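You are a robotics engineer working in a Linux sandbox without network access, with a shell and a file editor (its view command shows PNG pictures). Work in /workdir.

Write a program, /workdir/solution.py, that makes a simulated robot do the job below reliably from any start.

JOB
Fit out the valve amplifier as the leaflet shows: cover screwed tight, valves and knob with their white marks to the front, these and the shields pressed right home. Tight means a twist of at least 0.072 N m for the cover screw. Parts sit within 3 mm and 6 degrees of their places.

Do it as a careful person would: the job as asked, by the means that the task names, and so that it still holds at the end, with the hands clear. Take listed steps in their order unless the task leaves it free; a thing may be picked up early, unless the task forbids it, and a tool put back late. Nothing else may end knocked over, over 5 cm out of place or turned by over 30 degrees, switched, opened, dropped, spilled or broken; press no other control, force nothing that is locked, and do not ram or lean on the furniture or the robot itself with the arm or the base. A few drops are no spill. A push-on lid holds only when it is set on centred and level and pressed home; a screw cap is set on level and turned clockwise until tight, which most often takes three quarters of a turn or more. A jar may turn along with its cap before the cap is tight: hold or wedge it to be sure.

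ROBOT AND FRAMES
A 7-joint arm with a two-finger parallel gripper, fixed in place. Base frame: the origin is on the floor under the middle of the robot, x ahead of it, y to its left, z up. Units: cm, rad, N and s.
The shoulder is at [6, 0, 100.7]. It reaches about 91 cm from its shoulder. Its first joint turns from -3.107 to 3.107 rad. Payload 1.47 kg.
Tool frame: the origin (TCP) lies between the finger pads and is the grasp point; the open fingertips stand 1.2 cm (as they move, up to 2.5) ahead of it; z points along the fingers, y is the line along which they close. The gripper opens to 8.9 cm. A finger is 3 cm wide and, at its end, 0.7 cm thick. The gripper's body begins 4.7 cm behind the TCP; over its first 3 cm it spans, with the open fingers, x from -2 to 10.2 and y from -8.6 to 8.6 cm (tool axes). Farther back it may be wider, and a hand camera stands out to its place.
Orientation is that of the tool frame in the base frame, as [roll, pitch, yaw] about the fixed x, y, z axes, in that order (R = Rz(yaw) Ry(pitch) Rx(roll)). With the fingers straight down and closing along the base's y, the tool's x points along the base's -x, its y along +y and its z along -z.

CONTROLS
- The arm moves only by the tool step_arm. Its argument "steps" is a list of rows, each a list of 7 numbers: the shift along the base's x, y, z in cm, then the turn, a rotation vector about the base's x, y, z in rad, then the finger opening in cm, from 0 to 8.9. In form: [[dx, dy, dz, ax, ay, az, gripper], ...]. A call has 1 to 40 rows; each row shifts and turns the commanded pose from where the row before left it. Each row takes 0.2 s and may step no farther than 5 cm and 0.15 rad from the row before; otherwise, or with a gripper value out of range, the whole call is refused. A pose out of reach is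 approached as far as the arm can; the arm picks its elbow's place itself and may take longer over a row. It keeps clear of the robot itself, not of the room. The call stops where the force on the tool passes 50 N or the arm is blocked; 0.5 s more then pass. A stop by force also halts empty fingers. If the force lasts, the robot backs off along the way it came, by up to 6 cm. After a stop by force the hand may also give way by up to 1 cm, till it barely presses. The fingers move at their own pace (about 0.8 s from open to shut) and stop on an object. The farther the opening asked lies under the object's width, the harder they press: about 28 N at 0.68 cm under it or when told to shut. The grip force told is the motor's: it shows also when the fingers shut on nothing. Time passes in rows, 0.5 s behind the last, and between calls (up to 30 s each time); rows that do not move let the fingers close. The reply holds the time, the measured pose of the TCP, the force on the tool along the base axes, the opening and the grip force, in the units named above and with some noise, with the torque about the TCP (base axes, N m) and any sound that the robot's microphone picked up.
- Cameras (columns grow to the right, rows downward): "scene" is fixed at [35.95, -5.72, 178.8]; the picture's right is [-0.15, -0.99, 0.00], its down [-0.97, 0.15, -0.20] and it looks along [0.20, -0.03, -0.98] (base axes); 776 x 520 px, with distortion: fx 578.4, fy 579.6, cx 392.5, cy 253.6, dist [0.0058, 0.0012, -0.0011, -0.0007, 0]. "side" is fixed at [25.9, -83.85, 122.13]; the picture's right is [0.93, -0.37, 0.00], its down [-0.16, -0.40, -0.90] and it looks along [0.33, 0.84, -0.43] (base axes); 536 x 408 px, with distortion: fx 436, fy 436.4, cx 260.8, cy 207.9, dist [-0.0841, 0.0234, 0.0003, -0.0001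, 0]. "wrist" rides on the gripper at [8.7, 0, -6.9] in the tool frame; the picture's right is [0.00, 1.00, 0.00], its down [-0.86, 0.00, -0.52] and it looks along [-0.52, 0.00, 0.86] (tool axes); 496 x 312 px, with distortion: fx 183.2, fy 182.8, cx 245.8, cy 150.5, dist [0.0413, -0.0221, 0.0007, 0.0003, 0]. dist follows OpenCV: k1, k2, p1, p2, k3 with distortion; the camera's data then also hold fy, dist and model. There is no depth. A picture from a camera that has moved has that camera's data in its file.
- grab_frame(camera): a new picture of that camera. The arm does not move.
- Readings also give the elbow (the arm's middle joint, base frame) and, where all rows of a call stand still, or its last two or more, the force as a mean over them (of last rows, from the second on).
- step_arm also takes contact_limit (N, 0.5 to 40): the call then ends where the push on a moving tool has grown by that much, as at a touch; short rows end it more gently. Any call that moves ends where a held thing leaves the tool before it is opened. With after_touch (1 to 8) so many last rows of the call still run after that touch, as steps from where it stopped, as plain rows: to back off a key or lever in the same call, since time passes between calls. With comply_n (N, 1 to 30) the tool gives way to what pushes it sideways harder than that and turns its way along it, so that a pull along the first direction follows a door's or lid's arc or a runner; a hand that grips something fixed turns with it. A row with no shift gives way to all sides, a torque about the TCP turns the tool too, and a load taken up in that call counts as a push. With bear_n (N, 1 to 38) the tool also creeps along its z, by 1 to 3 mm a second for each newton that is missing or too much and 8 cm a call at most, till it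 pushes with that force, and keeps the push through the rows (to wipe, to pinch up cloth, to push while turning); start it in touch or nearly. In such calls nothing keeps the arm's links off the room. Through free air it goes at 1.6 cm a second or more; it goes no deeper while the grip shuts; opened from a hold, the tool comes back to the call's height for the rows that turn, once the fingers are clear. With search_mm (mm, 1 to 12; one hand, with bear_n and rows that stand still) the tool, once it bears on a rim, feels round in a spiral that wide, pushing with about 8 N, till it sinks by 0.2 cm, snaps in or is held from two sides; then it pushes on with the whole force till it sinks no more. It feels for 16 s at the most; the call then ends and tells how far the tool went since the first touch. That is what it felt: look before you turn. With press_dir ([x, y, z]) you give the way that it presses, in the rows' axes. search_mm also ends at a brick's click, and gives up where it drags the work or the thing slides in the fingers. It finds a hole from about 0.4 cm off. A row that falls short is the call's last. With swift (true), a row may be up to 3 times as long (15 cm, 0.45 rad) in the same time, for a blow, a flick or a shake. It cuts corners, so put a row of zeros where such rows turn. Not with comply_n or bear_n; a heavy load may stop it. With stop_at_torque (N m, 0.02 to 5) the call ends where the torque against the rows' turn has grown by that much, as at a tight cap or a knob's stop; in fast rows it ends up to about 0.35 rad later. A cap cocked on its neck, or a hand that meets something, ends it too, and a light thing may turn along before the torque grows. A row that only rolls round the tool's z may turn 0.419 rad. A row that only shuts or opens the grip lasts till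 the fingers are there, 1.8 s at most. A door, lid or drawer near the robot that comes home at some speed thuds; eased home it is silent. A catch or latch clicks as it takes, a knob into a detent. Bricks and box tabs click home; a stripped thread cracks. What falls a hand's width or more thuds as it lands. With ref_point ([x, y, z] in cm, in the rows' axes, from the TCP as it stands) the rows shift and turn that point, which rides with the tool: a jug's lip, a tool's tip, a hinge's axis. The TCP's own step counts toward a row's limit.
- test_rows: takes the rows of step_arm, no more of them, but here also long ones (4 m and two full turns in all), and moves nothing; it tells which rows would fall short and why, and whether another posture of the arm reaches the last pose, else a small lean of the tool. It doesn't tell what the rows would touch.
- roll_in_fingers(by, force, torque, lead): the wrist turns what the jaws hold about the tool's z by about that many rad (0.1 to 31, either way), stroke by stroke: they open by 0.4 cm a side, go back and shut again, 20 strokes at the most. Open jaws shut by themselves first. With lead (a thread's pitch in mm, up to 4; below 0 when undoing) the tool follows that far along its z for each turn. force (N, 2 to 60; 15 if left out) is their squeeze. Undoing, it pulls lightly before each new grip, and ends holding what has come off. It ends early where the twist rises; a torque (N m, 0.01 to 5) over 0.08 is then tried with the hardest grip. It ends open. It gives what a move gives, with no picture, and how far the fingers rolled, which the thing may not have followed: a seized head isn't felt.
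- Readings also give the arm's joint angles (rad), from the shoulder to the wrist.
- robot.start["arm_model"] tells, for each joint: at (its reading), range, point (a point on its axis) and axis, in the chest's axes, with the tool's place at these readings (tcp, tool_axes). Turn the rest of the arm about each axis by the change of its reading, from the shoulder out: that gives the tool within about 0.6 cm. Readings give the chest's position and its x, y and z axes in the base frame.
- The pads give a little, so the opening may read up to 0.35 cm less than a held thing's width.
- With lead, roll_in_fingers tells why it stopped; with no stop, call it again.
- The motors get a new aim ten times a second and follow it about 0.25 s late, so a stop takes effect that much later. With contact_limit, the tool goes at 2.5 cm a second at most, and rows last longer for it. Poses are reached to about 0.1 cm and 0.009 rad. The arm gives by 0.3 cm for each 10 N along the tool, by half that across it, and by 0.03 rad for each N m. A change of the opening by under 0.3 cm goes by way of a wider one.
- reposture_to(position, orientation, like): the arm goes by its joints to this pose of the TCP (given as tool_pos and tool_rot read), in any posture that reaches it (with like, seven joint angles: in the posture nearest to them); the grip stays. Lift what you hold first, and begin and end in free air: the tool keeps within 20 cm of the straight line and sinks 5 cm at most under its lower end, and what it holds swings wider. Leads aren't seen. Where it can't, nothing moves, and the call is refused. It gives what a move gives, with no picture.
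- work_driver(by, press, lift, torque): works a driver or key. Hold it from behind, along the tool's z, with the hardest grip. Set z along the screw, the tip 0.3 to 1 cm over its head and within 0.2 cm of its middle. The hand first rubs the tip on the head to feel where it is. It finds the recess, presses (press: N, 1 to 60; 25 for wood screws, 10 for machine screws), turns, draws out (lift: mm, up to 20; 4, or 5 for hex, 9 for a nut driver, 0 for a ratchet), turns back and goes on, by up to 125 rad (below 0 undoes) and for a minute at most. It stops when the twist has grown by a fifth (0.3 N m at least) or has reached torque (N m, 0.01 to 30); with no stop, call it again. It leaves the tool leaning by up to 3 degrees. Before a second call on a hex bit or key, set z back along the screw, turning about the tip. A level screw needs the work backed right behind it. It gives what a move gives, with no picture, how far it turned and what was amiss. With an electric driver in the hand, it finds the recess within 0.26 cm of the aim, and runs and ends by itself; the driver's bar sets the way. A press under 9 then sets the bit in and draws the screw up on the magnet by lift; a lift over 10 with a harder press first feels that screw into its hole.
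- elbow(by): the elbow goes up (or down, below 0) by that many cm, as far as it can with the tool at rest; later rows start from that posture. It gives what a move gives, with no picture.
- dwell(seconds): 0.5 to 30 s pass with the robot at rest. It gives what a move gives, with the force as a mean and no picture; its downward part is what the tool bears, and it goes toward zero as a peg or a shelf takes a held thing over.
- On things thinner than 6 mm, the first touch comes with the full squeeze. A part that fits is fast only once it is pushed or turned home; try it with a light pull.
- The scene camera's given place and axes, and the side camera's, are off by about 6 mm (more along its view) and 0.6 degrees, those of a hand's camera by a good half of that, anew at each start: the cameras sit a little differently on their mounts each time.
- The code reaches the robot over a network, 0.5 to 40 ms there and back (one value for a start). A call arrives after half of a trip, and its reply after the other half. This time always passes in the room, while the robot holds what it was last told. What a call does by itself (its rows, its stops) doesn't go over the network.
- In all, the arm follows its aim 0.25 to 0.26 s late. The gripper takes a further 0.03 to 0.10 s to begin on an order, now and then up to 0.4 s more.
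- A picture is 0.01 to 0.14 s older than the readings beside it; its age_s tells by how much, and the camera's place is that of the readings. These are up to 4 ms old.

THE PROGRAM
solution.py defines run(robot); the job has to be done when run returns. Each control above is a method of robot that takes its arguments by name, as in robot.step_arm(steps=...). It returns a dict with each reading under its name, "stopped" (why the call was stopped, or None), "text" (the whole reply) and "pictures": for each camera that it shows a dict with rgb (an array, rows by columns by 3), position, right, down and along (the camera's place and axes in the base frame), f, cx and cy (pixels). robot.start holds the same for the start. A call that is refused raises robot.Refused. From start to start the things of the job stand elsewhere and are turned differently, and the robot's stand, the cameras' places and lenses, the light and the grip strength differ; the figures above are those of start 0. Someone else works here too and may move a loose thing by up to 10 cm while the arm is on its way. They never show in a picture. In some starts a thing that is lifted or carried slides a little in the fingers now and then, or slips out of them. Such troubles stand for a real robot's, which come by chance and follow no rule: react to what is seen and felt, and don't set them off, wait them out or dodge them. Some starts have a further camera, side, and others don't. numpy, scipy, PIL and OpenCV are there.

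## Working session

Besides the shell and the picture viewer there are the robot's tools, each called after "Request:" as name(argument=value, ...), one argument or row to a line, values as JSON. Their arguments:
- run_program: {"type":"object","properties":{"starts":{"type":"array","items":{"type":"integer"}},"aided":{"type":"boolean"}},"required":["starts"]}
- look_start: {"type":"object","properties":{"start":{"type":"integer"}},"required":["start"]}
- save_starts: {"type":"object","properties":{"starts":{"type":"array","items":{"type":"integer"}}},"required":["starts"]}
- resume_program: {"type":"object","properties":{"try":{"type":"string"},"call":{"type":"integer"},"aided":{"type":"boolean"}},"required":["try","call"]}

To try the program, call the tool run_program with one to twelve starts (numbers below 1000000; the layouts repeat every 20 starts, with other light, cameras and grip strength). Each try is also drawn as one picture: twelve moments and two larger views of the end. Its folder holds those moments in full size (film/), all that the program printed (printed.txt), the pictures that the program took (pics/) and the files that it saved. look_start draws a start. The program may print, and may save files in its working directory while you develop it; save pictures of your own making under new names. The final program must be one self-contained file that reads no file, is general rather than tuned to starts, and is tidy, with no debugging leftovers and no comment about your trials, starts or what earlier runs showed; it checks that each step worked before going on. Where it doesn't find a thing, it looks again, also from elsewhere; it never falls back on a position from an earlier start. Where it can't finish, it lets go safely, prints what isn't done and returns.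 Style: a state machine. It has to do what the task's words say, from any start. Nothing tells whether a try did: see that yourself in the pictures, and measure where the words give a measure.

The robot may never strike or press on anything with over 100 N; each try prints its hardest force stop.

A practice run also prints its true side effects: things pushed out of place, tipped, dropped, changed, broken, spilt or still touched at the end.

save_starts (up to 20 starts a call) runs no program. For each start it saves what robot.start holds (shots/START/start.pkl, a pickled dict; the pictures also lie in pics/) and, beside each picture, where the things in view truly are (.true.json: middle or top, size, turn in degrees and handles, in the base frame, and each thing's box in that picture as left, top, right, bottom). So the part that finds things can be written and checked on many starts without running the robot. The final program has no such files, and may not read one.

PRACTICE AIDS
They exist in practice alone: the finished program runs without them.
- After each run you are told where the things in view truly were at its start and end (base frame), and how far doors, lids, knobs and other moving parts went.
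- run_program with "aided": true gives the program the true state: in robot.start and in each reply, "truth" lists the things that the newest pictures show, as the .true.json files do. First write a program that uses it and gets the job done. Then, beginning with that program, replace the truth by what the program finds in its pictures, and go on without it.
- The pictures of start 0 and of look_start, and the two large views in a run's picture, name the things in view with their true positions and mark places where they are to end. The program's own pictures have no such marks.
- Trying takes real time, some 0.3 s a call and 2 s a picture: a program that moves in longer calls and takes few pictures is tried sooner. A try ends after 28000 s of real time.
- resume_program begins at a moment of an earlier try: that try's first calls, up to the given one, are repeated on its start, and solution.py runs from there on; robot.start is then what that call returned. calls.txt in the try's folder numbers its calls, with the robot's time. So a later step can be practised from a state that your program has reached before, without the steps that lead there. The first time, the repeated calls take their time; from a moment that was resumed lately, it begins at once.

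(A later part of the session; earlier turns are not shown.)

```bash
cd /workdir; cat src/a_head.py src/b_plan.py
```

```text
"""Fit out the valve amplifier: cover, two screws, knob, rectifier, driver valves, shields, power valves.

Units are cm, rad and N, in the robot's base frame. A hand pose is (x, y, z, yaw, tilt): the hand's camera
stands out toward yaw, and a positive tilt swings the fingers toward the camera's side. The chassis frame
has u toward its back and v toward its left; its front is -u.
"""
import itertools
import math
from dataclasses import dataclass, replace
from enum import Enum, auto

import cv2
import numpy as np
from scipy.optimize import least_squares
from scipy.spatial.transform import Rotation

# ---------------------------------------------------------------------------------------------------- the kit

BENCH_Z = 73.0          # nominal height of the bench; the chassis fit measures it
DECK = 5.8              # top of the chassis over the bench
POST = 5.0              # top of the cover's posts over the deck
PIN = 1.5               # length of a valve's pins
SCREW_TWIST = 0.1       # N m at which the screwdriver is stopped, well over the 0.072 that counts as tight
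GIVE = 0.03             # cm that the arm gives for each N along the tool
DOWN = np.array([0.0, 0.0, -1.0])
UP = -DOWN


@dataclass(frozen=True)
class Kind:
    """Shape of a thing: an upright box with rounded corners, which is a cylinder when half is (0, 0)."""
    half: tuple
    radius: float
    height: float
    grip_at: float = 0.0    # height of the TCP over the thing's foot while it is held

    @property
    def width(self):
        return 2 * (self.half[1] + self.radius)


KINDS = {
    'chassis': Kind((10.0, 15.0), 0.0, DECK),
    'rack': Kind((10.5, 6.0), 0.0, 2.6),
    'block': Kind((3.6, 1.8), 0.0, 2.4),
    'stand': Kind((5.25, 3.5), 0.2, 7.0),
    'other stand': Kind((5.25, 3.5), 0.2, 7.0),
    'tool': Kind((1.7, 1.7), 0.4, 22.0, 18.4),      # the blue electric screwdriver that the leaflet shows
    'other tool': Kind((1.7, 1.7), 0.6, 22.0),      # the yellow one of the kit next door
    'cover': Kind((5.0, 2.8), 0.0, 5.2, 4.2),
    'screw': Kind((0.0, 0.0), 0.45, 2.0, 4.0),
    'knob': Kind((0.0, 0.0), 1.4, 1.8, 2.85),
    'rectifier': Kind((0.0, 0.0), 1.8, 10.9, 8.2),
    'driver': Kind((0.0, 0.0), 1.5, 9.0, 6.6),
    'shield': Kind((0.0, 0.0), 2.1, 8.1, 7.0),
    'power': Kind((0.0, 0.0), 2.3, 12.7, 9.2),
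}
VALVES = ('rectifier', 'driver', 'power')
MARKED = VALVES + ('knob',)
# What a holder is stocked with: kind, u, v and height of its foot in the holder's frame.
HOLES = {'rack': (('rectifier', 4.0, -3.6, 1.1), ('driver', -4.0, -3.6, 1.1), ('driver', -8.0, 3.6, 1.1),
                  ('power', 0.0, 3.6, 1.1), ('power', 8.0, 3.6, 1.1)),
         'block': (('screw', -1.8, 0.0, 1.6), ('screw', 1.8, 0.0, 1.6)),
         'stand': (('tool', 0.0, 0.0, 0.6),), 'other stand': (('other tool', 0.0, 0.0, 0.6),)}
HOLDER = {kind: holder for holder, holes in HOLES.items() for kind, *_ in holes}
SUNK = {kind: KINDS[holder].height - foot for holder, holes in HOLES.items() for kind, _, _, foot in holes}
# What stands on the bare chassis: u, v, half sizes, radius, height over the deck.
FIXTURES = ((6.6, 11.8, 3.0, 3.0, 0.0, 5.2), (6.6, -11.8, 3.0, 3.0, 0.0, 5.2), (6.6, 0.0, 2.4, 4.5, 0.0, POST),
            (-6.0, 6.8, 0.0, 0.0, 1.9, 1.3), (-6.0, -6.8, 0.0, 0.0, 1.9, 1.3), (-6.6, 0.0, 0.0, 0.0, 0.3, 1.5))


@dataclass(frozen=True)
class Place:
    """Where a part belongs. Heights are those of the part's foot over the deck."""
    name: str
    kind: str
    u: float
    v: float
    home: float             # when it is fitted
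    meet: float             # where it first meets its counterpart
    clear: float            # where it passes over all that stands at the place

    @property
    def turn(self):
        """Yaw of the fitted part in the chassis frame; None where any will do."""
        return math.pi if self.kind in MARKED else math.pi / 2 if self.kind == 'cover' else None


PLACES = (
    Place('cover', 'cover', 6.6, 0.0, 0.0, 0.0, POST),
    Place('right screw', 'screw', 6.6, -3.9, 4.1, 5.2, 5.2),
    Place('left screw', 'screw', 6.6, 3.9, 4.1, 5.2, 5.2),
    Place('knob', 'knob', -6.6, 0.0, 0.2, 1.5, 1.5),
    Place('rectifier', 'rectifier', -0.2, 0.0, -PIN, 0.0, 0.0),
    Place('right driver valve', 'driver', -6.0, -6.8, -PIN, 0.0, 1.3),
    Place('left driver valve', 'driver', -6.0, 6.8, -PIN, 0.0, 1.3),
    Place('right shield', 'shield', -6.0, -6.8, 0.0, 1.3, 7.6),
    Place('left shield', 'shield', -6.0, 6.8, 0.0, 1.3, 7.6),
    Place('right power valve', 'power', -0.4, -11.8, -PIN, 0.0, 0.0),
    Place('left power valve', 'power', -0.4, 11.8, -PIN, 0.0, 0.0),
)
# Where the screwdriver's tip works.
HEADS = tuple(replace(place, kind='tool', home=5.42, meet=5.92, clear=6.1) for place in PLACES if place.kind == 'screw')


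def way_back(name, kind):
    """The place of a part that goes back to where it stood; heights count from its foot there."""
    return Place(name, kind, 0.0, 0.0, 0.0, SUNK.get(kind, 0.0), SUNK.get(kind, 0.0))


STEPS = (*(('fit', place) for place in PLACES[:3]), *(('tighten', head) for head in HEADS),
         ('put back', way_back('screwdriver', 'tool')), *(('fit', place) for place in PLACES[3:]))


@dataclass(eq=False)
class Thing:
    """A thing on the bench. The yaw of a knob or a valve is the direction of its white mark."""
    kind: str
    foot: np.ndarray
    yaw: float = 0.0
    score: float = 0.0
    hole: tuple = None      # the holder's kind and the hole's number, for what stands in a holder

    def is_like(self, other):
        return other is not None and self.kind == other.kind and math.dist(self.foot, other.foot) < 1.7

    def point(self, u, v, w=0.0):
        return self.foot + rot_z(self.yaw) @ [u, v, w]

    def prism(self):
        shape = KINDS[self.kind]
        return (*self.foot[:2], self.yaw, *shape.half, shape.radius, self.foot[2] + shape.height)


class Trouble(Exception):
    """A step did not work; the state machine decides what follows."""


# --------------------------------------------------------------------------------------------------- geometry

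def wrap(angle):
    return (angle + math.pi) % (2 * math.pi) - math.pi


def unit(v):
    return v / np.maximum(np.linalg.norm(v, axis=-1, keepdims=True), 1e-9)


def rot_z(angle):
    c, s = math.cos(angle), math.sin(angle)
    return np.array([[c, -s, 0.0], [s, c, 0.0], [0.0, 0.0, 1.0]])


def tool_axes(yaw, tilt):
    """Rotation matrices of the tool for one or many yaws and tilts."""
    yaw, tilt = np.broadcast_arrays(np.asarray(yaw, float), np.asarray(tilt, float))
    cy, sy, ct, st = np.cos(yaw), np.sin(yaw), np.cos(tilt), np.sin(tilt)
    return np.stack([np.stack([cy * ct, sy, cy * st], -1), np.stack([sy * ct, -cy, sy * st], -1),
                     np.stack([st, 0 * st, -ct], -1)], -2)


def shifted(pose, shift):
    return np.r_[pose[:3] + shift, pose[3:]]


@dataclass
class Hold:
    """How a part sits in the fingers."""
    kind: str
    foot: np.ndarray        # the part's foot in the tool frame
    lean: float             # the tool's tilt at which the part is upright
    spin: float             # the part's yaw less the tool's

    @classmethod
    def planned(cls, kind, lean, spin, aside=0.0, higher=0.0):
        """The hold that keeps the fingertips' lower corner off whatever the part stands on."""
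        shape, inward = KINDS[kind], tool_axes(0.0, lean).T
        if kind == 'screw':
            return cls(kind, np.array([-0.7 * np.sign(lean), 0.0, 2.5]) + inward @ DOWN * 1.5, lean, spin)
        if kind == 'knob':
            rise = 0.35 + higher + abs(math.sin(lean)) * (1.5 + aside * np.sign(lean))
            return cls(kind, np.array([aside, 0.0, 2.5]) + inward @ DOWN * rise, lean, spin)
        return cls(kind, inward @ [aside, 0.0, -shape.grip_at - higher], lean, spin)

    def pose(self, foot, yaw):
        """The hand pose that has the part upright, with this foot and yaw."""
        turn = yaw - self.spin
        return np.r_[foot - tool_axes(turn, self.lean) @ self.foot, turn, self.lean]

    def moved(self, before, after):
        """This hold, shifted and tilted as the one before is into the one after."""
        return replace(self, foot=self.foot + after.foot - before.foot, lean=self.lean + after.lean - before.lean)

    def bite(self):
        """How much of the part's height lies between the pads."""
        return KINDS[self.kind].height - (self.foot[2] - 2.5) / math.cos(self.lean)

    def axes(self):
        """The part's axes in the tool frame."""
        return tool_axes(0.0, self.lean).T @ rot_z(self.spin)

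    def spheres(self):
        shape = KINDS[self.kind]
        if self.kind == 'cover':
            own = [(x, y, 1.4, 1.8) for x in (-3.7, -1.2, 1.2, 3.7) for y in (-1.5, 1.5)]
        elif self.kind == 'tool':
            own = [(0.0, 0.0, z, 0.5) for z in (0.5, 2.0, 4.0, 6.0)] + [(0.0, 0.0, z, 2.6) for z in (10.0, 13.0, 16.0, 19.0, 20.5)]
        else:
            r = min(shape.radius, 1.2)
            own = [(0.0, 0.0, r, r)] + [(0.0, 0.0, z, shape.radius) for z in np.arange(3.0, shape.height - 1, 2.0)]
        own = np.array(own)
        return np.c_[own[:, :3] @ self.axes().T + self.foot, own[:, 3]]


# --------------------------------------------------------------------------------------------------- planning

CAMERA_IN_TOOL = np.array([8.673, -0.008, -6.957])
MAX_ROLL = 2.8          # the last joint stays inside this
LEANS = np.radians([0, 7, -7, 13, -13, 19, -19, 25, -25, 32, -32])
TOOL_LEANS = np.radians(np.arange(0, 56, 5))
# How far off its middle and how much higher than usual each kind may be held where room is short.
SHIFTS = {kind: ((0.0,), (0.0,)) for kind in KINDS} | {
    'cover': ((0.0, 1.0, -1.0, 2.0, -2.0, 3.0, -3.0), (0.0, 0.7, 1.4)), 'knob': ((0.0, 0.9, -0.9), (0.0, 0.3, 0.6))}


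def tip_length(opening):
    """How far the fingertips stand ahead of the TCP."""
    return float(np.interp(opening, [0.0, 3.0, 4.2, 5.6, 7.2, 8.9], [2.5, 2.5, 2.4, 2.2, 1.85, 1.25]))


def hand_spheres(opening):
    """Spheres (x, y, z, radius) in the tool frame that fill out the hand."""
    half, tip = opening / 2, tip_length(opening)
    spheres = [(0, 0, -7.0, 2.5), (0, 0, -17, 4.5), (0, 0, -22, 4.8),
               (9.3, 0, -8, 2.1), (6, 0, -10.6, 1.3), (-4.2, 0, -9.4, 2.0), (-4.2, 0, -11.4, 2.0)]
    pivot, knuckle = np.array([half + 1.1, tip - 4.4]), np.array([4.2 + 0.72 * half, tip - 6.7 - 0.28 * half])
    for side in (-1, 1):
        spheres += [(x, side * (half + out), tip - back, r) for x in (-1.0, 1.0)
                    for out, back, r in ((0.35, 0.5, 0.5), (0.45, 1.5, 0.65), (0.6, 2.7, 0.8))]
        spheres += [(0, side * y, z, 1.55) for y, z in (pivot, (pivot + knuckle) / 2, knuckle, (knuckle + (4.5, -9.5)) / 2)]
        spheres += [(0, side * y, z, r) for y, z, r in ((2.9, -6.9, 2.5), (2.3, -9.8, 3.1), (1.6, -12.8, 3.7))]
    return np.array(spheres, float)


def prism_gaps(points, prisms):
    """Level distance from points to the outlines of upright prisms, one column for each prism."""
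    dx, dy = points[..., 0, None] - prisms[:, 0], points[..., 1, None] - prisms[:, 1]
    c, s = np.cos(prisms[:, 2]), np.sin(prisms[:, 2])
    u, v = np.abs(c * dx + s * dy) - prisms[:, 3], np.abs(c * dy - s * dx) - prisms[:, 4]
    return np.hypot(np.maximum(u, 0), np.maximum(v, 0)) + np.minimum(np.maximum(u, v), 0) - prisms[:, 5]


class Kinematics:
    """The arm with its elbow straight up, solved for many poses at once."""

    def __init__(self, start):
        model, chest = start['arm_model'], np.array(start['chest axes']).T
        points = np.array(model['point']) @ chest.T + start['chest position']
        tcp = chest @ model['tcp'] + start['chest position']
        self.shoulder, elbow, wrist = points[1], points[3], points[5]
        self.upper, self.fore = np.linalg.norm(elbow - self.shoulder), np.linalg.norm(wrist - elbow)
        self.fore_skew = math.acos(unit(wrist - elbow) @ unit(chest @ model['axis'][4]))
        self.upper_skew = math.acos(unit(elbow - self.shoulder) @ unit(chest @ model['axis'][2]))
        local = Rotation.from_euler('xyz', start['tool_rot']).inv().apply(wrist - tcp)
        self.hand, self.offset = -local[2], math.hypot(*local[:2])
        self.roll_zero = model['at'][6] + math.atan2(local[1], local[0])

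    def azimuth(self, point):
        return math.atan2(point[1] - self.shoulder[1], point[0] - self.shoulder[0])

    def polar(self, pose, roll=0.0):
        """Azimuth, radius, height, yaw from the azimuth (wound as the last joint's roll tells), tilt."""
        azimuth, radius = self.azimuth(pose), math.dist(pose[:2], self.shoulder[:2])
        return np.array([azimuth, radius, pose[2], wrap(pose[3] - azimuth + roll) - roll, pose[4]])

    def from_polar(self, polar):
        azimuth, radius, z, yaw, tilt = np.moveaxis(polar, -1, 0)
        return np.stack([self.shoulder[0] + radius * np.cos(azimuth), self.shoulder[1] + radius * np.sin(azimuth),
                         z, yaw + azimuth, tilt], -1)

    def solve(self, poses):
        """Joint angles, the wrist's place and the reach that is left, for each pose."""
        axes = tool_axes(poses[:, 3], poses[:, 4])
        along = axes[:, :, 2]
        hub = poses[:, :3] - self.hand * along
        forward = unit((hub - self.shoulder) * [1, 1, 0])
        for _ in range(10):
            out = unit(forward - along * np.sum(forward * along, 1, keepdims=True))
            wrist = hub - self.offset * out
            x, y, z = (wrist - self.shoulder).T
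            span = np.sqrt(x * x + y * y + z * z)
            reached = np.minimum(span, self.upper + self.fore - 1e-3)
            rise, base = np.arcsin(z / span), np.arctan2(y, x)
            at_wrist = np.arccos(np.clip((self.fore ** 2 + reached ** 2 - self.upper ** 2) / (2 * self.fore * reached), -1, 1))
            slope = rise - at_wrist - self.fore_skew
            forward = np.stack([np.cos(base) * np.cos(slope), np.sin(base) * np.cos(slope), np.sin(slope)], 1)
        at_shoulder = np.arcsin(np.clip(np.sin(at_wrist) * self.fore / self.upper, -1, 1))
        left = np.stack([-np.sin(base), np.cos(base), 0 * base], 1)
        hinge = unit(np.cross(forward, along))
        joints = np.stack([
            base, math.pi / 2 - rise - at_shoulder - self.upper_skew, 0 * base,
            at_shoulder + at_wrist + self.upper_skew + self.fore_skew,
            np.arctan2(np.sum(np.cross(left, hinge) * forward, 1), np.sum(left * hinge, 1)),
            np.arccos(np.clip(np.sum(forward * along, 1), -1, 1)),
            wrap(self.roll_zero - np.arctan2(-np.sum(out * axes[:, :, 1], 1), -np.sum(out * axes[:, :, 0], 1)))], 1)
        return joints, wrist, self.upper + self.fore - span

    @staticmethod
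    def strain(joints, spare):
        """0 for an easy posture, 1 at the edge of what the arm follows well."""
        return np.maximum.reduce([(3.0 - spare) / 2.5, (0.65 - joints[:, 5]) / 0.3, (joints[:, 3] - 2.6) / 0.3,
                                  (np.abs(joints[:, 6]) - MAX_ROLL + 0.3) / 0.3, (np.abs(joints[:, 4]) - 1.2) / 0.5,
                                  0 * spare])


class Planner:
    """Chooses holds and paths that the arm can follow and that keep the hand off the known things."""

    def __init__(self, kinematics, world):
        self.kin, self.world = kinematics, world

    def judge(self, poses, spheres, prisms):
        """Strain, clearance from known things and clearance from unknown ground, for each pose."""
        joints, wrist, spare = self.kin.solve(poses)
        centres = poses[:, None, :3] + np.einsum('nij,kj->nki', tool_axes(poses[:, 3], poses[:, 4]), spheres[:, :3])
        centres, radii = np.concatenate([centres, wrist[:, None]], 1), np.r_[spheres[:, 3], 7.0]
        aside, above = prism_gaps(centres, prisms), centres[..., 2, None] - prisms[:, 6]
        gaps = np.hypot(np.maximum(aside, 0), np.maximum(above, 0)) + np.minimum(np.maximum(aside, above), 0)
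        large = radii > 1.5
        unknown = self.world.unknown_gaps(centres[:, large], self.kin.shoulder) - radii[large]
        return self.kin.strain(joints, spare), (gaps.min(2) - radii).min(1), unknown.min(1), joints[:, 6]

    def cost(self, poses, spheres, prisms, least=0.15):
        """Cost of each of several short runs of poses; infinite where the hand cannot go."""
        strain, gap, unknown, _ = (a.reshape(poses.shape[:2]) for a in self.judge(poses.reshape(-1, 5), spheres, prisms))
        strain, gap, unknown = strain.max(1), gap.min(1), unknown.min(1)
        cost = 2 * strain ** 2 + 3 * np.maximum(1.3 - gap, 0) ** 2 + 0.4 * np.maximum(0.5 - unknown, 0)
        return np.where((strain > 1) | (gap < least), np.inf, cost)

    def opening_for(self, kind):
        return KINDS[kind].width + {'cover': 1.8, 'tool': 2.4}.get(kind, 1.4)

    def hover(self, grasp, thing):
        """The pose from which the hand looks at a thing and goes in to it."""
        top = max(thing.foot[2] + KINDS[thing.kind].height + 5.0, self.world.bench + 11.5)
        return shifted(grasp, -tool_axes(*grasp[3:])[:, 2] * (top - grasp[2]) / math.cos(grasp[4]))

    def choose_hold(self, thing, place):
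        """The cheapest hold that serves both where the thing stands and at its place, after its cost."""
        spins = np.radians(np.arange(-180, 180, {'cover': 180, 'tool': 90}.get(thing.kind, 10)))
        leans, places = (TOOL_LEANS, HEADS) if thing.kind == 'tool' else (LEANS, [place])
        spheres, prisms = hand_spheres(self.opening_for(thing.kind)), self.world.prisms(without=thing)
        best = (math.inf, None)
        for extra, aside, higher in sorted((0.15 * a * a + 0.7 * h, a, h) for a, h in itertools.product(*SHIFTS[thing.kind])):
            if extra >= best[0]:
                break
            holds, picks = [], []
            for lean, spin in itertools.product(leans, spins):
                hold = Hold.planned(thing.kind, lean, spin, aside, higher)
                grasp = hold.pose(thing.foot, thing.yaw)
                if hold.bite() > 0.4:
                    hover = self.hover(grasp, thing)
                    holds.append(hold)
                    picks.append([grasp, (2 * grasp + hover) / 3, hover, shifted(grasp, UP * self.world.pull_out(thing))])
            if not holds:
                continue
            cost = self.cost(np.array(picks), spheres, prisms) + extra
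            cost += [self.own_cost(hold) for hold in holds]
            for index in np.argsort(cost)[:120]:
                if cost[index] < best[0]:
                    setting = max(self.choose_yaw(holds[index], each)[1] for each in places)
                    best = min(best, (cost[index] + setting, holds[index]), key=lambda option: option[0])
        return best

    @staticmethod
    def own_cost(hold):
        """An upright hand is best, but its camera should see a valve's stripe, and the screwdriver's top and side."""
        leaning = 0.006 * (math.degrees(hold.lean) - 22.0 * (hold.kind == 'tool')) ** 2
        return leaning + (hold.spin ** 2 + 6 * max(abs(hold.spin) - 0.5, 0) ** 2) * (hold.kind in VALVES)

    def choose_yaw(self, hold, place):
        """The part's yaw at its place, where that is free, and the cost of setting it there."""
        if place.turn is None:
            yaws = hold.spin + np.radians(np.arange(-180, 180, 15))
        else:
            yaws = self.world.chassis.yaw + place.turn + np.array([0.0, math.pi] if place.kind == 'cover' else [0.0])
        stages = ((place.home - 0.3, -0.35 * (place.kind == 'tool')), (place.meet, 0.0), (place.clear + 2.0, 0.0))
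        poses = np.array([[hold.pose(self.world.site(place) + UP * height, yaw + turn) for height, turn in stages] for yaw in yaws])
        cost = self.cost(poses, hand_spheres(self.opening_for(hold.kind)), self.world.prisms(around=place))
        cost += 0.05 * np.abs([self.kin.polar(run[0])[3] for run in poses])
        return float(yaws[np.argmin(cost)]), float(cost.min())

    def choose_press(self, hold, place, yaw):
        """The shut fingertips on a part's top, told as a hold of that part; as upright as the arm's reach allows."""
        for lean in np.linspace(0.0, hold.lean, 4):
            corner = np.array([-1.2 * np.clip(lean / 0.1, -1, 1), 0.0, 2.5])
            press = Hold(hold.kind, corner + tool_axes(0.0, lean).T @ DOWN * KINDS[hold.kind].height, lean, hold.spin)
            poses = np.array([[press.pose(self.world.site(place) + UP * height, yaw) for height in (place.home, place.meet + 1)]])
            if np.isfinite(self.cost(poses, hand_spheres(0.0), self.world.prisms(around=place))[0]):
                break
        return press

    def view(self, target, start, height, side=None, slant=0.4, yaws=np.arange(-2.5, 2.6, 0.5), tilts=(0.0, 0.3, -0.3)):
        """A pose near start with the camera about that high over the target, and by that slant to that side of it."""
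        azimuth, poses, extras = self.kin.azimuth(target), [], []
        for yaw, tilt, off, higher in itertools.product(yaws, tilts, (0.4, 0.2, 0.6), (0.0, 4.0, -4.0)):
            axes = tool_axes(azimuth + yaw, tilt)
            sight = axes @ [-off, 0.0, 1.0]
            camera = target + sight / sight[2] * (height + higher)
            pose = np.r_[camera - axes @ CAMERA_IN_TOOL, azimuth + yaw, tilt]
            extra = 0.02 * math.dist(pose[:3], start[:3]) + 0.25 * abs(yaw - self.kin.polar(start)[3])
            extra += 0.5 * abs(tilt) + 1.5 * abs(off - 0.4) + 0.1 * abs(higher) + 5 * max(0.8 + sight[2] / np.linalg.norm(sight), 0)
            if side is not None:
                extra += 0.5 * np.linalg.norm((camera - target)[:2] - slant * height * rot_z(side)[:2, 0])
            poses.append([pose])
            extras.append(extra)
        cost = self.cost(np.array(poses), hand_spheres(8.9), self.world.prisms(), least=2.0) + extras
        if not np.isfinite(cost.min()):
            raise Trouble('there is no pose to look from')
        return poses[np.argmin(cost)][0]

    def between(self, corners):
        """Poses along the legs that join polar corners, one for each row of a move."""
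        poses = []
        for a, b in zip(corners, corners[1:]):
            d = b - a
            length = math.sqrt((d[0] * max(a[1], b[1])) ** 2 + d[1] ** 2 + d[2] ** 2)
            count = math.ceil(max(length / 3.2, math.hypot(d[3] + d[0], d[4]) / 0.125) - 1e-6)
            poses += [a + d * k / count for k in range(1, count + 1)]
        return self.kin.from_polar(np.array(poses or [corners[-1]]))

    def route(self, start, roll, goal, spheres, steady):
        """The shortest of a family of up, across and down paths that keeps well clear; a steady one keeps the tilt."""
        a, b = self.kin.polar(start, roll), self.kin.polar(goal)
        prisms = self.world.prisms()
        end_strain, end_gap, _, _ = self.judge(np.array([start, goal]), spheres, prisms)
        families = [[a, b]]
        for rise, radius, early in itertools.product((0, 3, 6, 10, 14, 19), (99, 68, 62, 54, 45), (0.0, 0.5, 1.0)):
            if (radius < 99 and radius >= max(a[1], b[1])) or (early and radius == 99):
                continue
            height, sides = max(a[2], b[2]) + rise, []
            for end in (a, b):
                straight = np.r_[end[:2], end[2] + early * (height - end[2]), end[3:]]
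                upright = end[1] > radius and not steady
                sides.append([end, straight, np.r_[end[0], min(end[1], radius), height, end[3], end[4] * (not upright)]])
            families.append(sides[0] + sides[1][::-1])
        best = (math.inf, None)
        for path in sorted(map(self.between, families), key=len):
            if 0.03 * len(path) >= best[0]:
                break
            strain, gap, unknown, rolls = self.judge(path, spheres, prisms)
            near = [np.linalg.norm(path[:, :3] - end[:3], axis=1) for end in (start, goal)]
            wanted = np.minimum.reduce([np.full(len(path), 3.0)] + [g + 0.25 * d for g, d in zip(end_gap, near)])
            leaving = np.arange(len(path)) < 4
            allowed = np.where(leaving, max(1.1, end_strain[0]), 1.1)
            jumps = np.abs(np.diff(rolls))[3:]
            if (strain > allowed).any() or (jumps > 0.6).any() or (gap < np.minimum(wanted - 0.3, 0.5)).any():
                continue
            cost = 0.03 * len(path) + 1.5 * max((wanted - gap).max(), 0) + 0.3 * max(-unknown.min(), 0)
            best = min(best, (cost, path), key=lambda option: option[0])
        return best[1]


class World:
    """What is known of the bench."""

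    def __init__(self):
        self.chassis = None
        self.loose = []         # holders, and the parts that stand by themselves
        self.emptied = set()    # the holders' holes that parts were taken from
        self.fitted = []        # places that have their part
        self.visited = []       # outlines of parts that were taken away: free ground

    @property
    def bench(self):
        return BENCH_Z if self.chassis is None else self.chassis.foot[2]

    def site(self, place):
        return self.chassis.point(place.u, place.v, DECK)

    def at_home(self, place, chassis=None):
        chassis = chassis or self.chassis
        return Thing(place.kind, chassis.point(place.u, place.v, DECK + place.home), chassis.yaw + (place.turn or 0.0))

    def contents(self, holder):
        return [Thing(kind, holder.point(*at), wrap(holder.yaw + math.pi), hole=(holder.kind, number))
                for number, (kind, *at) in enumerate(HOLES.get(holder.kind, ())) if (holder.kind, number) not in self.emptied]

    def unfitted(self):
        return self.loose + [thing for holder in self.loose for thing in self.contents(holder)]

    def of_kind(self, kind):
        return [thing for thing in self.unfitted() if thing.kind == kind]

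    def wanted(self, kind):
        """How many things of a kind should stand about."""
        return 1 if kind in HOLES else sum(place.kind == kind and place not in self.fitted for place in PLACES)

    def lacks(self, kind):
        """Whether too few things of a kind are known, not counting those that were looked for in vain."""
        return sum(thing.score > 0 for thing in self.of_kind(kind)) < self.wanted(kind)

    def doubt(self, kind):
        for thing in self.of_kind(kind):
            thing.score = 0.0

    def is_free(self, thing, others):
        """Whether a thing could stand there, beside the chassis and these others."""
        prisms = np.array([other.prism() for other in [self.chassis, *others]])
        return prism_gaps(thing.foot, prisms).min() > 0.3 * KINDS[thing.kind].width

    def merge(self, kind, found, picture):
        """Take new finds as the last word. Former ones stay while too few are known, first those that are out of view."""
        former = [thing for thing in self.of_kind(kind) if all(math.dist(thing.foot, new.foot) > 3.0 for new in found)]
        former.sort(key=lambda thing: (thing.score == 0, bool(picture.shows(thing.foot))))
        self.loose = [thing for thing in self.loose if thing.kind != kind] + (found + former)[:self.wanted(kind)]

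    def take(self, part):
        self.loose = [thing for thing in self.loose if not thing.is_like(part)]
        self.emptied.add(part.hole)
        if part.kind != 'tool':
            self.visited.append(part.prism())

    def restore(self, part):
        self.emptied.discard(part.hole)
        if part.hole is None:
            self.loose.append(part)

    @staticmethod
    def pull_out(thing):
        """How far a part must rise straight up to be free of what it stands in."""
        return SUNK.get(thing.kind, 0.0) + 1.0

    def hole_offset(self, cover, place):
        """How far the cover's hole is off the post at a screw's place."""
        return (cover.point(place.v, 0.0) - self.site(place))[:2]

    def prisms(self, without=None, around=None):
        """Outlines (x, y, yaw, half sizes, radius, top) of the obstacles, less those that the hand works at."""
        rows = [thing.prism() for thing in self.unfitted() if not thing.is_like(without)
                and not (without and (without.kind, thing.kind) == ('screw', 'block'))]
        own = [(*self.chassis.point(u, v)[:2], self.chassis.yaw, a, b, r, self.bench + DECK + h) for u, v, a, b, r, h in FIXTURES]
        own += [self.at_home(place).prism() for place in self.fitted] + [self.chassis.prism()]
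        if around is not None:
            own = [row for row in own if prism_gaps(self.site(around), np.array([row]))[0] > 0]
        return np.array(rows + own + [(0.0, 0.0, 0.0, 0.0, 0.0, 500.0, self.bench - 1.5)])

    def unknown_gaps(self, points, shoulder):
        """Behind the work, ground that is not known is taken to rise like a leaning leaflet."""
        known = [thing.prism() for thing in self.loose if 'stand' not in thing.kind]
        away = prism_gaps(points, np.array(known + self.visited + [self.chassis.prism()])).min(-1) - 4.0
        behind = np.linalg.norm(points[..., :2] - shoulder[:2], axis=-1) - math.dist(self.chassis.foot[:2], shoulder[:2]) - 14.0
        over = points[..., 2] - self.bench
        return np.maximum((over - 2.2 * np.minimum(away, behind)) / 2.42, over - 32.0)
```

```bash
cd /workdir; cat src/e_arm.py
```

```text
# ------------------------------------------------------------------------------------------------ arm and eyes

class Arm:
    """The robot's controls in terms of hand poses."""

    def __init__(self, robot):
        self.robot, self.opening = robot, min(robot.start['finger_gap'], 8.9)
        self.snapped = False        # whether the part in work has been heard to snap home
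        self.note(robot.start)

    def note(self, reply):
        self.reply, self.gap, self.joints = reply, reply['finger_gap'], np.array(reply['joint angles'])
        self.position = np.array(reply['tool_pos'], float)
        self.axes = Rotation.from_euler('xyz', reply['tool_rot']).as_matrix()
        heard = reply.get('text', '').partition('heard')[2].partition('\n')[0]
        if 'snap' in heard or 'pop' in heard:
            self.snapped = heard.rfind('snap') > heard.rfind('pop')

    @property
    def pose(self):
        return np.r_[self.position, math.atan2(self.axes[0, 1], -self.axes[1, 1]), math.atan2(self.axes[2, 0], -self.axes[2, 2])]

    @property
    def load(self):
        """The force that pushes the hand up."""
        return self.reply.get('mean force', self.reply['force'])[2]

    def at(self, point):
        """Where a point of the tool frame is."""
        return self.position + self.axes @ point

    def step(self, rows, **options):
        """Run rows of shifts and turns; tells whether they all ran."""
        for first in range(0, len(rows), 40):
            steps = [[*map(float, row), float(self.opening)] for row in rows[first:first + 40]]
            self.note(self.robot.step_arm(steps=steps, **options))
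            if self.reply['stopped'] or 'out of reach' in self.reply['text']:
                return False
        return True

    def nudge(self, shift, turn=(0.0, 0.0, 0.0)):
        """Shift the hand a little, and rest while the force is read."""
        self.step([np.r_[shift, turn], np.zeros(6), np.zeros(6)])

    def give_way(self, shift, point=None):
        """Nudge the hand, and let it yield to a push from the side; and to a torque about a point of the tool frame."""
        force, turn = np.array(self.reply.get('mean force', self.reply['force'])), np.zeros(3)
        if point is not None:
            lever = self.axes @ point
            turn = np.clip(0.05 * (self.reply['moment'] - np.cross(lever / 100, force)), -0.012, 0.012)
            shift = shift - np.cross(turn, lever)
        self.nudge(shift + np.clip(0.02 * force, -0.08, 0.08) * [1, 1, 0], turn)

    def rows_through(self, poses):
        turns = Rotation.from_matrix([self.axes, *tool_axes(poses[:, 3], poses[:, 4])])
        return np.c_[np.diff(np.vstack([self.position, poses[:, :3]]), axis=0), (turns[1:] * turns[:-1].inv()).as_rotvec()]

    def follow(self, poses):
        """Go through the poses of a planned path and come to rest."""
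        if not self.step(np.r_[self.rows_through(poses), np.zeros((1, 6))]):
            raise Trouble(f"the arm was stopped on its way: {self.reply['stopped'] or 'out of reach'}")

    def line(self, pose, pace=0.5, touch=None):
        """Go straight to a pose, by pace for each row; tells whether it got there without a touch."""
        whole = self.rows_through(pose[None])[0]
        count = math.ceil(max(np.linalg.norm(whole[:3]) / pace, np.linalg.norm(whole[3:]) / 0.06, 1))
        return self.step([whole / count] * count, **({'contact_limit': touch} if touch else {}))

    def align(self, pose, point, tolerance=0.05):
        """Nudge the hand until a point of the tool frame lies where it would at this pose.

        The joints move in small jumps, so the tolerance is eased from try to try."""
        axes = tool_axes(*pose[3:])
        for attempt in range(12):
            miss = pose[:3] + axes @ point - self.at(point)
            turn = Rotation.from_matrix(axes @ self.axes.T).as_rotvec()
            turn *= np.linalg.norm(turn) > 0.007 + 0.001 * attempt
            if np.linalg.norm(miss * [1, 1, 0.4]) < tolerance + 0.004 * attempt and not turn.any():
                return
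            row = (0.6 if attempt else 0.9) * np.r_[miss - np.cross(turn, self.axes @ point), turn]
            self.step([row / max(np.linalg.norm(row[:3]), np.linalg.norm(row[3:]) / 0.06, 1.0)])

    def fingers(self, opening):
        self.opening = float(np.clip(opening, 0.0, 8.9))
        self.step(np.zeros((1, 6)))

    def bear(self, force, rows=8, slide=(0.0, 0.0)):
        """Press straight down with a force, sliding sideways at first."""
        steps = np.zeros((rows, 6))
        steps[:3, :2] = np.divide(slide, 3)
        self.step(steps, bear_n=force, press_dir=DOWN.tolist())

    def run_screwdriver(self):
        """Press on the screwdriver, which then runs, for some seconds; tells whether the twist has reached its mark.

        The hand creeps round with the bit, as the stop by torque needs a turn to measure against."""
        self.step([[0, 0, 0, 0, 0, -0.004]] * 25, bear_n=8.0, press_dir=DOWN.tolist(), stop_at_torque=SCREW_TWIST)
        return 'torque grew' in (self.reply['stopped'] or '') or abs(self.reply['moment'][2]) > 1.5 * SCREW_TWIST

    def reposture(self, joints):
        """Take the posture nearest to these joint angles, with the tool where it is."""
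        self.note(self.robot.reposture_to(position=self.position.tolist(), like=joints.tolist(),
                                          orientation=Rotation.from_matrix(self.axes).as_euler('xyz').tolist()))


class Eyes:
    """Takes pictures and finds the things of the job in them."""

    def __init__(self, robot, arm, world):
        self.robot, self.arm, self.world = robot, arm, world
        self.mount = np.zeros(6)
        self.corrections = {}       # for each fixed camera, its true place and axes

    def hand(self):
        spheres = hand_spheres(self.arm.gap)
        picture = Picture(self.robot.grab_frame(camera='wrist')['pictures']['wrist'], self.arm.at(CAMERA_IN_TOOL), self.mount)
        self.mask(picture, spheres[spheres[:, 2] > -6.0])
        return picture

    def mask(self, picture, spheres):
        """Leave out of a picture what these spheres of the tool frame hide."""
        picture.mask_out(self.arm.position + spheres[:, :3] @ self.arm.axes.T, spheres[:, 3] + 0.25)

    def fixed(self, camera):
        links = [np.array(self.arm.reply['elbow']), self.arm.at([0.0, 0.0, -30.0]), self.arm.position]
        centres = np.concatenate([np.linspace(a, b, 10) for a, b in zip(links, links[1:])])
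        data = self.robot.grab_frame(camera=camera)['pictures'][camera]
        picture = Picture(data, data['position'])
        picture.mask_out(centres, np.full(len(centres), 6.0))
        if camera in self.corrections:
            picture.place, picture.axes = self.corrections[camera]
        return picture

    def correct(self, camera, picture):
        """Shift a fixed camera so that it shows the chassis where the hand's camera has measured it."""
        true = self.world.chassis
        seen = find_chassis(picture, true.foot, 5.0)
        if seen is not None:
            freedoms = np.r_[level_freedoms(0.3, 0.02), [np.r_[3.0 * unit(true.foot - picture.place), 0, 0, 0]]]
            foot, axes, _ = fit_outline(picture, 'chassis', seen.foot, rot_z(seen.yaw), freedoms)
            turn = rot_z(true.yaw) @ axes.T
            self.corrections[camera] = picture.place, picture.axes = true.foot + turn @ (picture.place - foot), turn @ picture.axes

    def fit_chassis(self, picture, guess):
        """The chassis by those of its landmarks that its parts do not hide."""
        prisms = np.array([thing.prism() for thing in [guess, *(self.world.at_home(place, guess) for place in self.world.fitted)]])

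        def hidden(points):
            sight = picture.place - points
            rays = points[:, None] + np.arange(0.2, 13.0, 0.8)[:, None] * (sight / sight[:, 2:])[:, None]
            return ((prism_gaps(rays, prisms) < 0) & (rays[..., 2, None] < prisms[:, 6])).any((1, 2))
        return fit_thing(picture, guess, 0.8, 0.07, hidden)

    def refind_chassis(self, picture):
        """The chassis near where it was, or None."""
        former = self.world.chassis
        guesses = [former] + [guess for guess in search(picture, 'chassis', former.foot, 14.0, 4)
                              if abs(wrap(guess.yaw - former.yaw)) < 1.0]
        best = max((self.fit_chassis(picture, guess) for guess in guesses), key=lambda thing: thing.score)
        return best if best.score > 0.45 else None

    def take_stock(self, picture, centre, half, kinds=('stand', 'other stand', 'rack', 'cover', 'shield', 'block', 'knob')):
        """Find the loose things round centre and bring the world up to date; returns what was found.

        A thing that is not where one was known must show better than one that is."""
        world, centre, fresh = self.world, np.r_[centre[:2], self.world.bench], []
        for kind in filter(world.wanted, kinds):
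            found, known = [], world.of_kind(kind)
            upright = kind in TOOL_COLOURS and (kind, 0) not in world.emptied
            for guess in search_stand(picture, kind, centre, half) if upright else search(picture, kind, centre, half, 5):
                if guess.score > 0.25 and world.is_free(guess, fresh):
                    former = min(known, key=lambda other: math.dist(other.foot, guess.foot), default=None)
                    moved = math.inf if former is None else math.dist(former.foot, guess.foot)
                    thing = self.verify(picture, guess, former)
                    if thing.score > (0.5 if moved < 3.0 else 0.56 if world.lacks(kind) else 0.62 if moved < 13.0 else 1.0):
                        found.append(thing)
            found = distinct(found)[:world.wanted(kind)]
            world.merge(kind, found, picture)
            fresh += found
        return fresh

    def verify(self, picture, guess, former):
        """Fit a match by its edges, and check it by what only the real thing has."""
        thing = fit_thing(picture, guess, 0.8, 0.1 * (KINDS[guess.kind].half[0] > 0))
        if thing.kind == 'rack':
            valves = [fit_thing(picture, valve, 0.3).score for valve in self.world.contents(thing)]
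            thing.score = 0.5 * thing.score + 0.5 * np.mean([score for score in valves if score] or [thing.score])
        elif thing.kind == 'knob':
            mark, clarity = find_mark(picture, 'knob', thing.foot, np.eye(3))
            thing.yaw, thing.score = mark, thing.score * (clarity > 0.25)
        elif thing.kind in HOLES and former is not None and abs(wrap(thing.yaw - former.yaw)) > math.pi / 2:
            thing.yaw = wrap(thing.yaw + math.pi)
        return thing

    def part(self, picture, thing, shift):
        """Measure a part where it stands, and tell whether its mark shows; None if it is not there."""
        found = fit_thing(picture, thing, shift, 0.1 * (KINDS[thing.kind].half[0] > 0))
        if found.score < 0.5:
            return None, False
        mark = self.mark(picture, thing.kind, found.foot, np.eye(3))
        if mark is not None:
            found.yaw = mark
        return found, mark is not None or thing.kind not in MARKED

    @staticmethod
    def mark(picture, kind, foot, axes):
        """Direction of a part's white mark in these axes; None if it has none or it does not show."""
        if kind not in MARKED:
            return None
        mark, clarity = find_mark(picture, kind, foot, axes)
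        if clarity < (0.085 if kind == 'driver' else 0.3):
            return None
        return mark + (find_line(picture, foot, axes @ rot_z(mark), 0.3)[0] if kind == 'knob' else 0.0)

    def held(self, picture, hold):
        """How the part sits in the fingers as the picture has it; None if it does not show."""
        arm, kind, turn = self.arm, hold.kind, 0.0
        foot, axes, across = arm.at(hold.foot), arm.axes @ hold.axes(), arm.axes[:, 1]
        along = np.cross(across, axes[:, 2])
        if kind == 'screw':
            return None
        if kind == 'tool':
            foot, axes, score = fit_screwdriver(picture, foot, axes @ rot_z(-hold.spin))
            score -= 0.3
        elif kind == 'knob':
            # Only its line shows against the dark fingers; a shift of that is taken as a slide along the knob's axis.
            turn, apparent, score = find_line(picture, foot, axes, 0.9)
            sight = foot + axes[:, 2] * KINDS['knob'].height - picture.place
            foot = foot - axes[:, 2] * ((apparent - foot) @ along) * (sight @ axes[:, 2]) / (sight @ along)
            score -= 0.4
        else:
            freedoms = np.array([np.r_[0.6 * along, 0, 0, 0], np.r_[0.8 * axes[:, 2], 0, 0, 0],
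                                 0.1 * np.r_[np.cross(across, foot - arm.position), across]])
            starts = np.arange(-3, 4) if kind == 'cover' else [0]       # its slots also match when they are a few off
            fits = [fit_outline(picture, kind, foot + start * along, axes, freedoms) for start in starts]
            foot, axes, score = max(fits, key=lambda fit: fit[2])
            if kind in VALVES:
                centred = fit_outline(picture, kind, foot, axes, np.c_[[0.2 * across, 0.15 * along], np.zeros((2, 3))])[0]
                turn = self.mark(picture, kind, centred, axes) or 0.0
        upright = arm.axes.T @ axes[:, 2]
        seen = Hold(kind, arm.axes.T @ (foot - arm.position), math.atan2(upright[0], -upright[2]), hold.spin + turn)
        return seen if score > 0.4 else None
```

```bash
cd /workdir; sed -n 1,300p src/f_job.py
```

```text
# ---------------------------------------------------------------------------------------------------- the job

# Spots that the hand's camera searches: how far beyond the chassis and how far to its left.
SWEEP_SPOTS = ((10, 28), (10, -28), (-6, 30), (-6, -30), (22, -8), (22, 12), (10, 48), (10, -48))
KNOB_TOLERANCE = math.radians(3.5)


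class Odds:
    """How likely a hole is at each level offset from its site. Tries that miss it narrow that down."""
    SPOTS = np.stack(np.meshgrid(*[np.arange(-55, 56) * 0.02] * 2), -1)

    def __init__(self, yaw, spread, catch, middle=(0.0, 0.0)):
        """The spread is along the pads and across them; a try that is within catch of the hole finds it."""
        self.catch = catch
        self.odds = (4.0 + (((self.SPOTS - middle) @ rot_z(yaw)[:2, :2] / spread) ** 2).sum(2)) ** -3

    def best(self):
        return self.SPOTS.reshape(-1, 2)[np.argmax(cv2.GaussianBlur(self.odds, (0, 0), 0.5 * self.catch / 0.02))]

    def missed(self, spot, by=0.0, by_less_than=math.inf):
        away = np.linalg.norm(self.SPOTS - spot, axis=2)
        self.odds[(away < max(by, self.catch)) | (away > by_less_than)] *= 0.15


class State(Enum):
    SURVEY = auto()
    CALIBRATE = auto()
    SWEEP = auto()
    NEXT = auto()
    LOCATE = auto()
    APPROACH = auto()
    GRASP = auto()
    CARRY = auto()
    SET_DOWN = auto()
    FEEL_IN = auto()
    DRIVE = auto()
    PRESS_IN = auto()
    RELEASE = auto()
    PRESS_TOP = auto()
    CHECK = auto()
    TURN_KNOB = auto()
    PUT_BACK = auto()
    RECOVER = auto()
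    GIVE_UP = auto()
    FINISH = auto()
    DONE = auto()


class Job:
    """The state machine. Each state is a method that does its step, checks it and names the next state."""
    TRIES = 8

    def __init__(self, robot):
        self.robot, self.world, self.arm = robot, World(), Arm(robot)
        self.kin = Kinematics(robot.start)
        self.planner, self.eyes = Planner(self.kin, self.world), Eyes(robot, self.arm, self.world)
        self.steps, self.undone = list(STEPS), []
        self.surveys, self.troubles, self.calibrated = 0, 0, False
        self.scene = None       # the newest picture of the fixed camera
        self.picture = None     # the newest picture of the part over its place
        self.part = None        # the part in work, as it last stood
        self.astray = False     # whether it stands badly at its place and is to be taken again
        self.hold = None        # how it is to sit, or sits, in the fingers
        self.holding = False
        self.bias = None        # a hold as the camera showed it, and as it was
        self.yaw = 0.0          # the part's yaw at its place

    @property
    def action(self):
        return self.steps[0][0]

    @property
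    def place(self):
        return self.steps[0][1]

    @property
    def site(self):
        return self.part.foot if self.action == 'put back' else self.world.site(self.place)

    def run(self, state=State.SURVEY):
        while state is not State.DONE:
            try:
                state = getattr(self, state.name.lower())()
            except (Trouble, self.robot.Refused) as trouble:
                print(f'{state.name.lower()}: {trouble}')
                self.troubles += 1
                last_resort = {State.GIVE_UP: State.FINISH, State.FINISH: State.DONE}
                state = last_resort.get(state, State.RECOVER if self.troubles < self.TRIES else State.GIVE_UP)
        if self.undone:
            print('Not done: ' + ', '.join(f'{action} the {place.name}' for action, place in self.undone))
        else:
            print('The amplifier is fitted out.')

    # ------------------------------------------------------------------------------------------------ moves

    def go(self, pose):
        """Go to a pose by a path that keeps clear."""
        spheres = hand_spheres(max(self.arm.gap, self.arm.opening))
        if self.holding:
            spheres = np.r_[spheres, self.hold.spheres()]
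        path = self.planner.route(self.arm.pose, self.arm.joints[6], pose, spheres, self.holding and self.hold.kind == 'tool')
        if path is None:
            raise Trouble('there is no clear way')
        self.arm.follow(path)
        if self.holding:
            self.check_grip()

    def rise_to(self, z):
        """Go straight up till the TCP is at least that high."""
        self.arm.line(shifted(self.arm.pose, UP * max(z - self.arm.position[2], 0.3)), pace=1.5)

    def park(self):
        """Draw the arm back to where it hides least of the work from the fixed camera."""
        data, here = self.robot.start['pictures']['scene'], self.kin.polar(self.arm.pose, self.arm.joints[6])
        eye, along = np.array(data['position']), np.array(data['along'])
        middle = eye + along * (BENCH_Z - eye[2]) / along[2] if self.world.chassis is None else self.world.chassis.foot
        azimuth = self.kin.azimuth(middle)
        sights = unit(middle + np.outer(np.arange(-40, 41, 10), rot_z(azimuth)[:, 1]) - eye)

        def in_the_way(polar):
            wrist = self.kin.from_polar(polar)[:3] + UP * 25.0
            return np.maximum(16.0 - np.linalg.norm(np.cross(wrist - eye, sights), axis=1), 0).sum() + abs(polar[0] - here[0])

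        parks = sorted((np.array([azimuth + side, 30.0, BENCH_Z + 31.0, np.clip(here[3], -1.7, 1.7), 0.0])
                        for side in (-0.9, 0.0, 0.9)), key=in_the_way)
        park = parks[self.surveys % len(parks)]
        if self.calibrated:
            self.go(self.kin.from_polar(park))
        else:
            self.arm.follow(self.planner.between([here, park]))
        self.raise_elbow()

    def raise_elbow(self):
        """In free air, bring an elbow that has drifted aside back to where the planner takes it to be."""
        joints = self.kin.solve(self.arm.pose[None])[0][0]
        if 0.15 < np.abs(joints - self.arm.joints)[3:].max() < 1.5 and abs(joints[6]) < MAX_ROLL + 0.2:
            self.arm.reposture(joints)

    def check_grip(self):
        if abs(self.arm.gap - KINDS[self.hold.kind].width + 0.1) > 0.35:
            self.holding = False
            raise Trouble(f'the {self.hold.kind} is not in the fingers')

    def foot_height(self):
        """Height of the held part's foot over its site."""
        return self.arm.at(self.hold.foot)[2] - self.site[2]

    def foot_offset(self):
        """How far the held part's foot is off its site, along x and y."""
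        return (self.arm.at(self.hold.foot) - self.site)[:2]

    def over(self, height, offset=(0.0, 0.0), twist=0.0):
        """The hand pose that has the held part's foot that high over its site."""
        return self.hold.pose(self.site + np.r_[offset, height], self.yaw + twist)

    def poise(self, offset):
        """Bring the held part down its site's axis, to just over where it meets; tells whether it touched nothing."""
        arm, place = self.arm, self.place
        high = place.clear > place.meet + 0.5 and self.foot_height() > place.clear - 1.0
        if self.foot_height() < place.meet + 0.2:
            arm.line(shifted(arm.pose, UP * (place.meet + 0.4 - self.foot_height())), pace=0.3, touch=12.0)
        for gate in [place.clear + 0.5] * bool(high) + [place.meet + 0.4]:
            if not arm.line(self.over(gate, offset), pace=0.4, touch=3.0):
                return False
            arm.align(self.over(gate, offset), self.hold.foot, 0.06)
        return True

    def lower(self, offset=(0.0, 0.0)):
        """Lower the held part until it touches."""
        if self.poise(offset):
            self.arm.line(self.over(self.place.home - 0.6, offset), pace=0.12, touch=3.0)

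    def push(self, offset, limits):
        """Press in small steps until the part snaps home or resists, then ease off. The limits hold outside and inside.

        Till it touches, the part is kept on its aim; from then on the hand goes where the seat leads it."""
        arm, place, touched = self.arm, self.place, False
        for _ in range(60):
            depth = place.meet - self.foot_height()
            if arm.snapped or self.foot_height() < place.home - 0.5 or arm.load > np.interp(depth, (0.1, 0.5), limits):
                break
            touched = touched or arm.load > 1.5 or depth > 0.3
            down = DOWN * (0.12 if arm.load < 4.0 else 0.08)
            if touched:
                arm.give_way(down, self.hold.foot if self.holding else None)
            else:
                arm.nudge(down + 0.6 * np.r_[offset - self.foot_offset(), 0.0])
        arm.nudge(UP * GIVE * max(arm.load - 1.0, 0.0))

    def run_down(self, weight):
        """Load the screwdriver and let it run while it sinks; tells whether the screw has got tight."""
        arm, spot, stalls, sunk = self.arm, self.foot_offset(), 0, math.inf
        for _ in range(8):
            if arm.load - weight < 4.5:
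                arm.nudge(np.r_[0.7 * (spot - self.foot_offset()), -0.08])      # under load the arm creeps sideways
        while sunk > 0.08 or stalls == 1:
            before = self.foot_height()
            stalls = stalls + 1 if arm.run_screwdriver() else 0
            self.check_grip()
            sunk = before - self.foot_height()
            if stalls > 1 or (stalls and self.foot_height() < self.place.home + 0.15):
                return True
        return False

    def look_holding(self):
        """Measure how the part sits in the fingers; returns the picture, less what the part hides."""
        picture = self.eyes.hand()
        seen = self.eyes.held(picture, self.hold)
        if seen is not None:
            seen = seen.moved(*self.bias)
            if seen.kind != 'tool' or math.dist(seen.foot, self.hold.foot) > 0.25:      # its far tip is measured roughly
                self.hold = seen
        self.eyes.mask(picture, self.hold.spheres())
        return picture

    def follow_chassis(self, seen, doubt):
        """Take over a new measure of the chassis if it differs by more than its doubt; tells whether it did."""
        place = self.place
        moved = math.dist(seen.point(place.u, place.v, DECK), self.world.site(place)) > doubt
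        if moved or abs(wrap(seen.yaw - self.world.chassis.yaw)) > 0.1 * doubt:
            self.world.chassis = seen
        return seen is self.world.chassis

    def step_done(self):
        self.steps.pop(0)
        self.troubles = 0
        return State.NEXT

    def take_again(self, part, reason):
        """The part stands badly at its place, and counts as a loose one again."""
        self.world.fitted.remove(self.place)
        self.world.loose.append(part)
        self.part, self.astray = part, True
        raise Trouble(reason)

    # ----------------------------------------------------------------------------------------------- states

    def survey(self):
        """Find the chassis and the loose things with the fixed camera."""
        self.park()
        self.surveys += 1
        self.scene = self.eyes.fixed('scene')
        if self.calibrated:
            chassis = self.eyes.refind_chassis(self.scene)
            if chassis is not None:
                self.follow_chassis(chassis, 1.0)
        else:
            chassis = find_chassis(self.scene, self.scene.on_level(self.scene.centre, self.world.bench), 55.0)
            if chassis is None:
                raise Trouble('the chassis is not in sight')
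            self.world.chassis = chassis
        self.eyes.take_stock(self.scene, self.world.chassis.foot, 55.0)
        return State.SWEEP if self.calibrated else State.CALIBRATE

    def calibrate(self):
        """Measure the chassis and the hand camera's mount from three views, then correct the fixed camera."""
        sign, pictures = math.copysign(1.0, -self.arm.joints[6]), []
        for yaw, tilt in ((1.7 * sign, -0.1), (0.0, 0.35), (-1.7 * sign, 0.2)):
            target = self.world.chassis.point(-1.5, 0.0, DECK)
            self.go(self.planner.view(target, self.arm.pose, 21.0, yaws=[yaw], tilts=[tilt]))
            pictures.append(self.eyes.hand())
        chassis = find_chassis(pictures[1], self.world.chassis.foot, 14.0)
        if chassis is None:
            raise Trouble('the chassis is not where it was seen')
        self.eyes.mount, self.world.chassis, miss = calibrate(pictures, chassis, self.eyes.mount)
        if miss > 0.4:
            raise Trouble('the views of the chassis do not agree')
        self.calibrated = True
        self.eyes.correct('scene', self.scene)
        self.eyes.take_stock(self.scene, self.world.chassis.foot, 55.0)
        return State.SWEEP

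    def sweep(self):
        """Search round the chassis with the hand's camera for what is still missing."""
        world = self.world
        needed = {HOLDER.get(place.kind, place.kind) for _, place in self.steps}
        outward = rot_z(self.kin.azimuth(world.chassis.foot))
        small = [thing.foot for thing in world.loose if thing.kind in ('cover', 'shield', 'block', 'knob')]
        middle = np.mean(small or [world.chassis.foot], axis=0)
        spots = [world.chassis.foot + outward @ (*spot, 0.0) for spot in SWEEP_SPOTS]
        for spot in sorted(spots, key=lambda spot: math.dist(spot, middle)):
            if not any(map(world.lacks, needed)):
                break
            self.rise_to(world.bench + 29.0)
            try:
                self.go(self.planner.view(spot, self.arm.pose, 42.0))
            except Trouble:
                continue
            self.eyes.take_stock(self.eyes.hand(), spot, 24.0)
        return State.NEXT

    def next(self):
        if not self.steps:
            return State.FINISH
        if self.holding:
            return State.PUT_BACK if self.action == 'put back' else State.CARRY
        if self.action == 'put back':
            self.undone.append(self.steps[0])
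```

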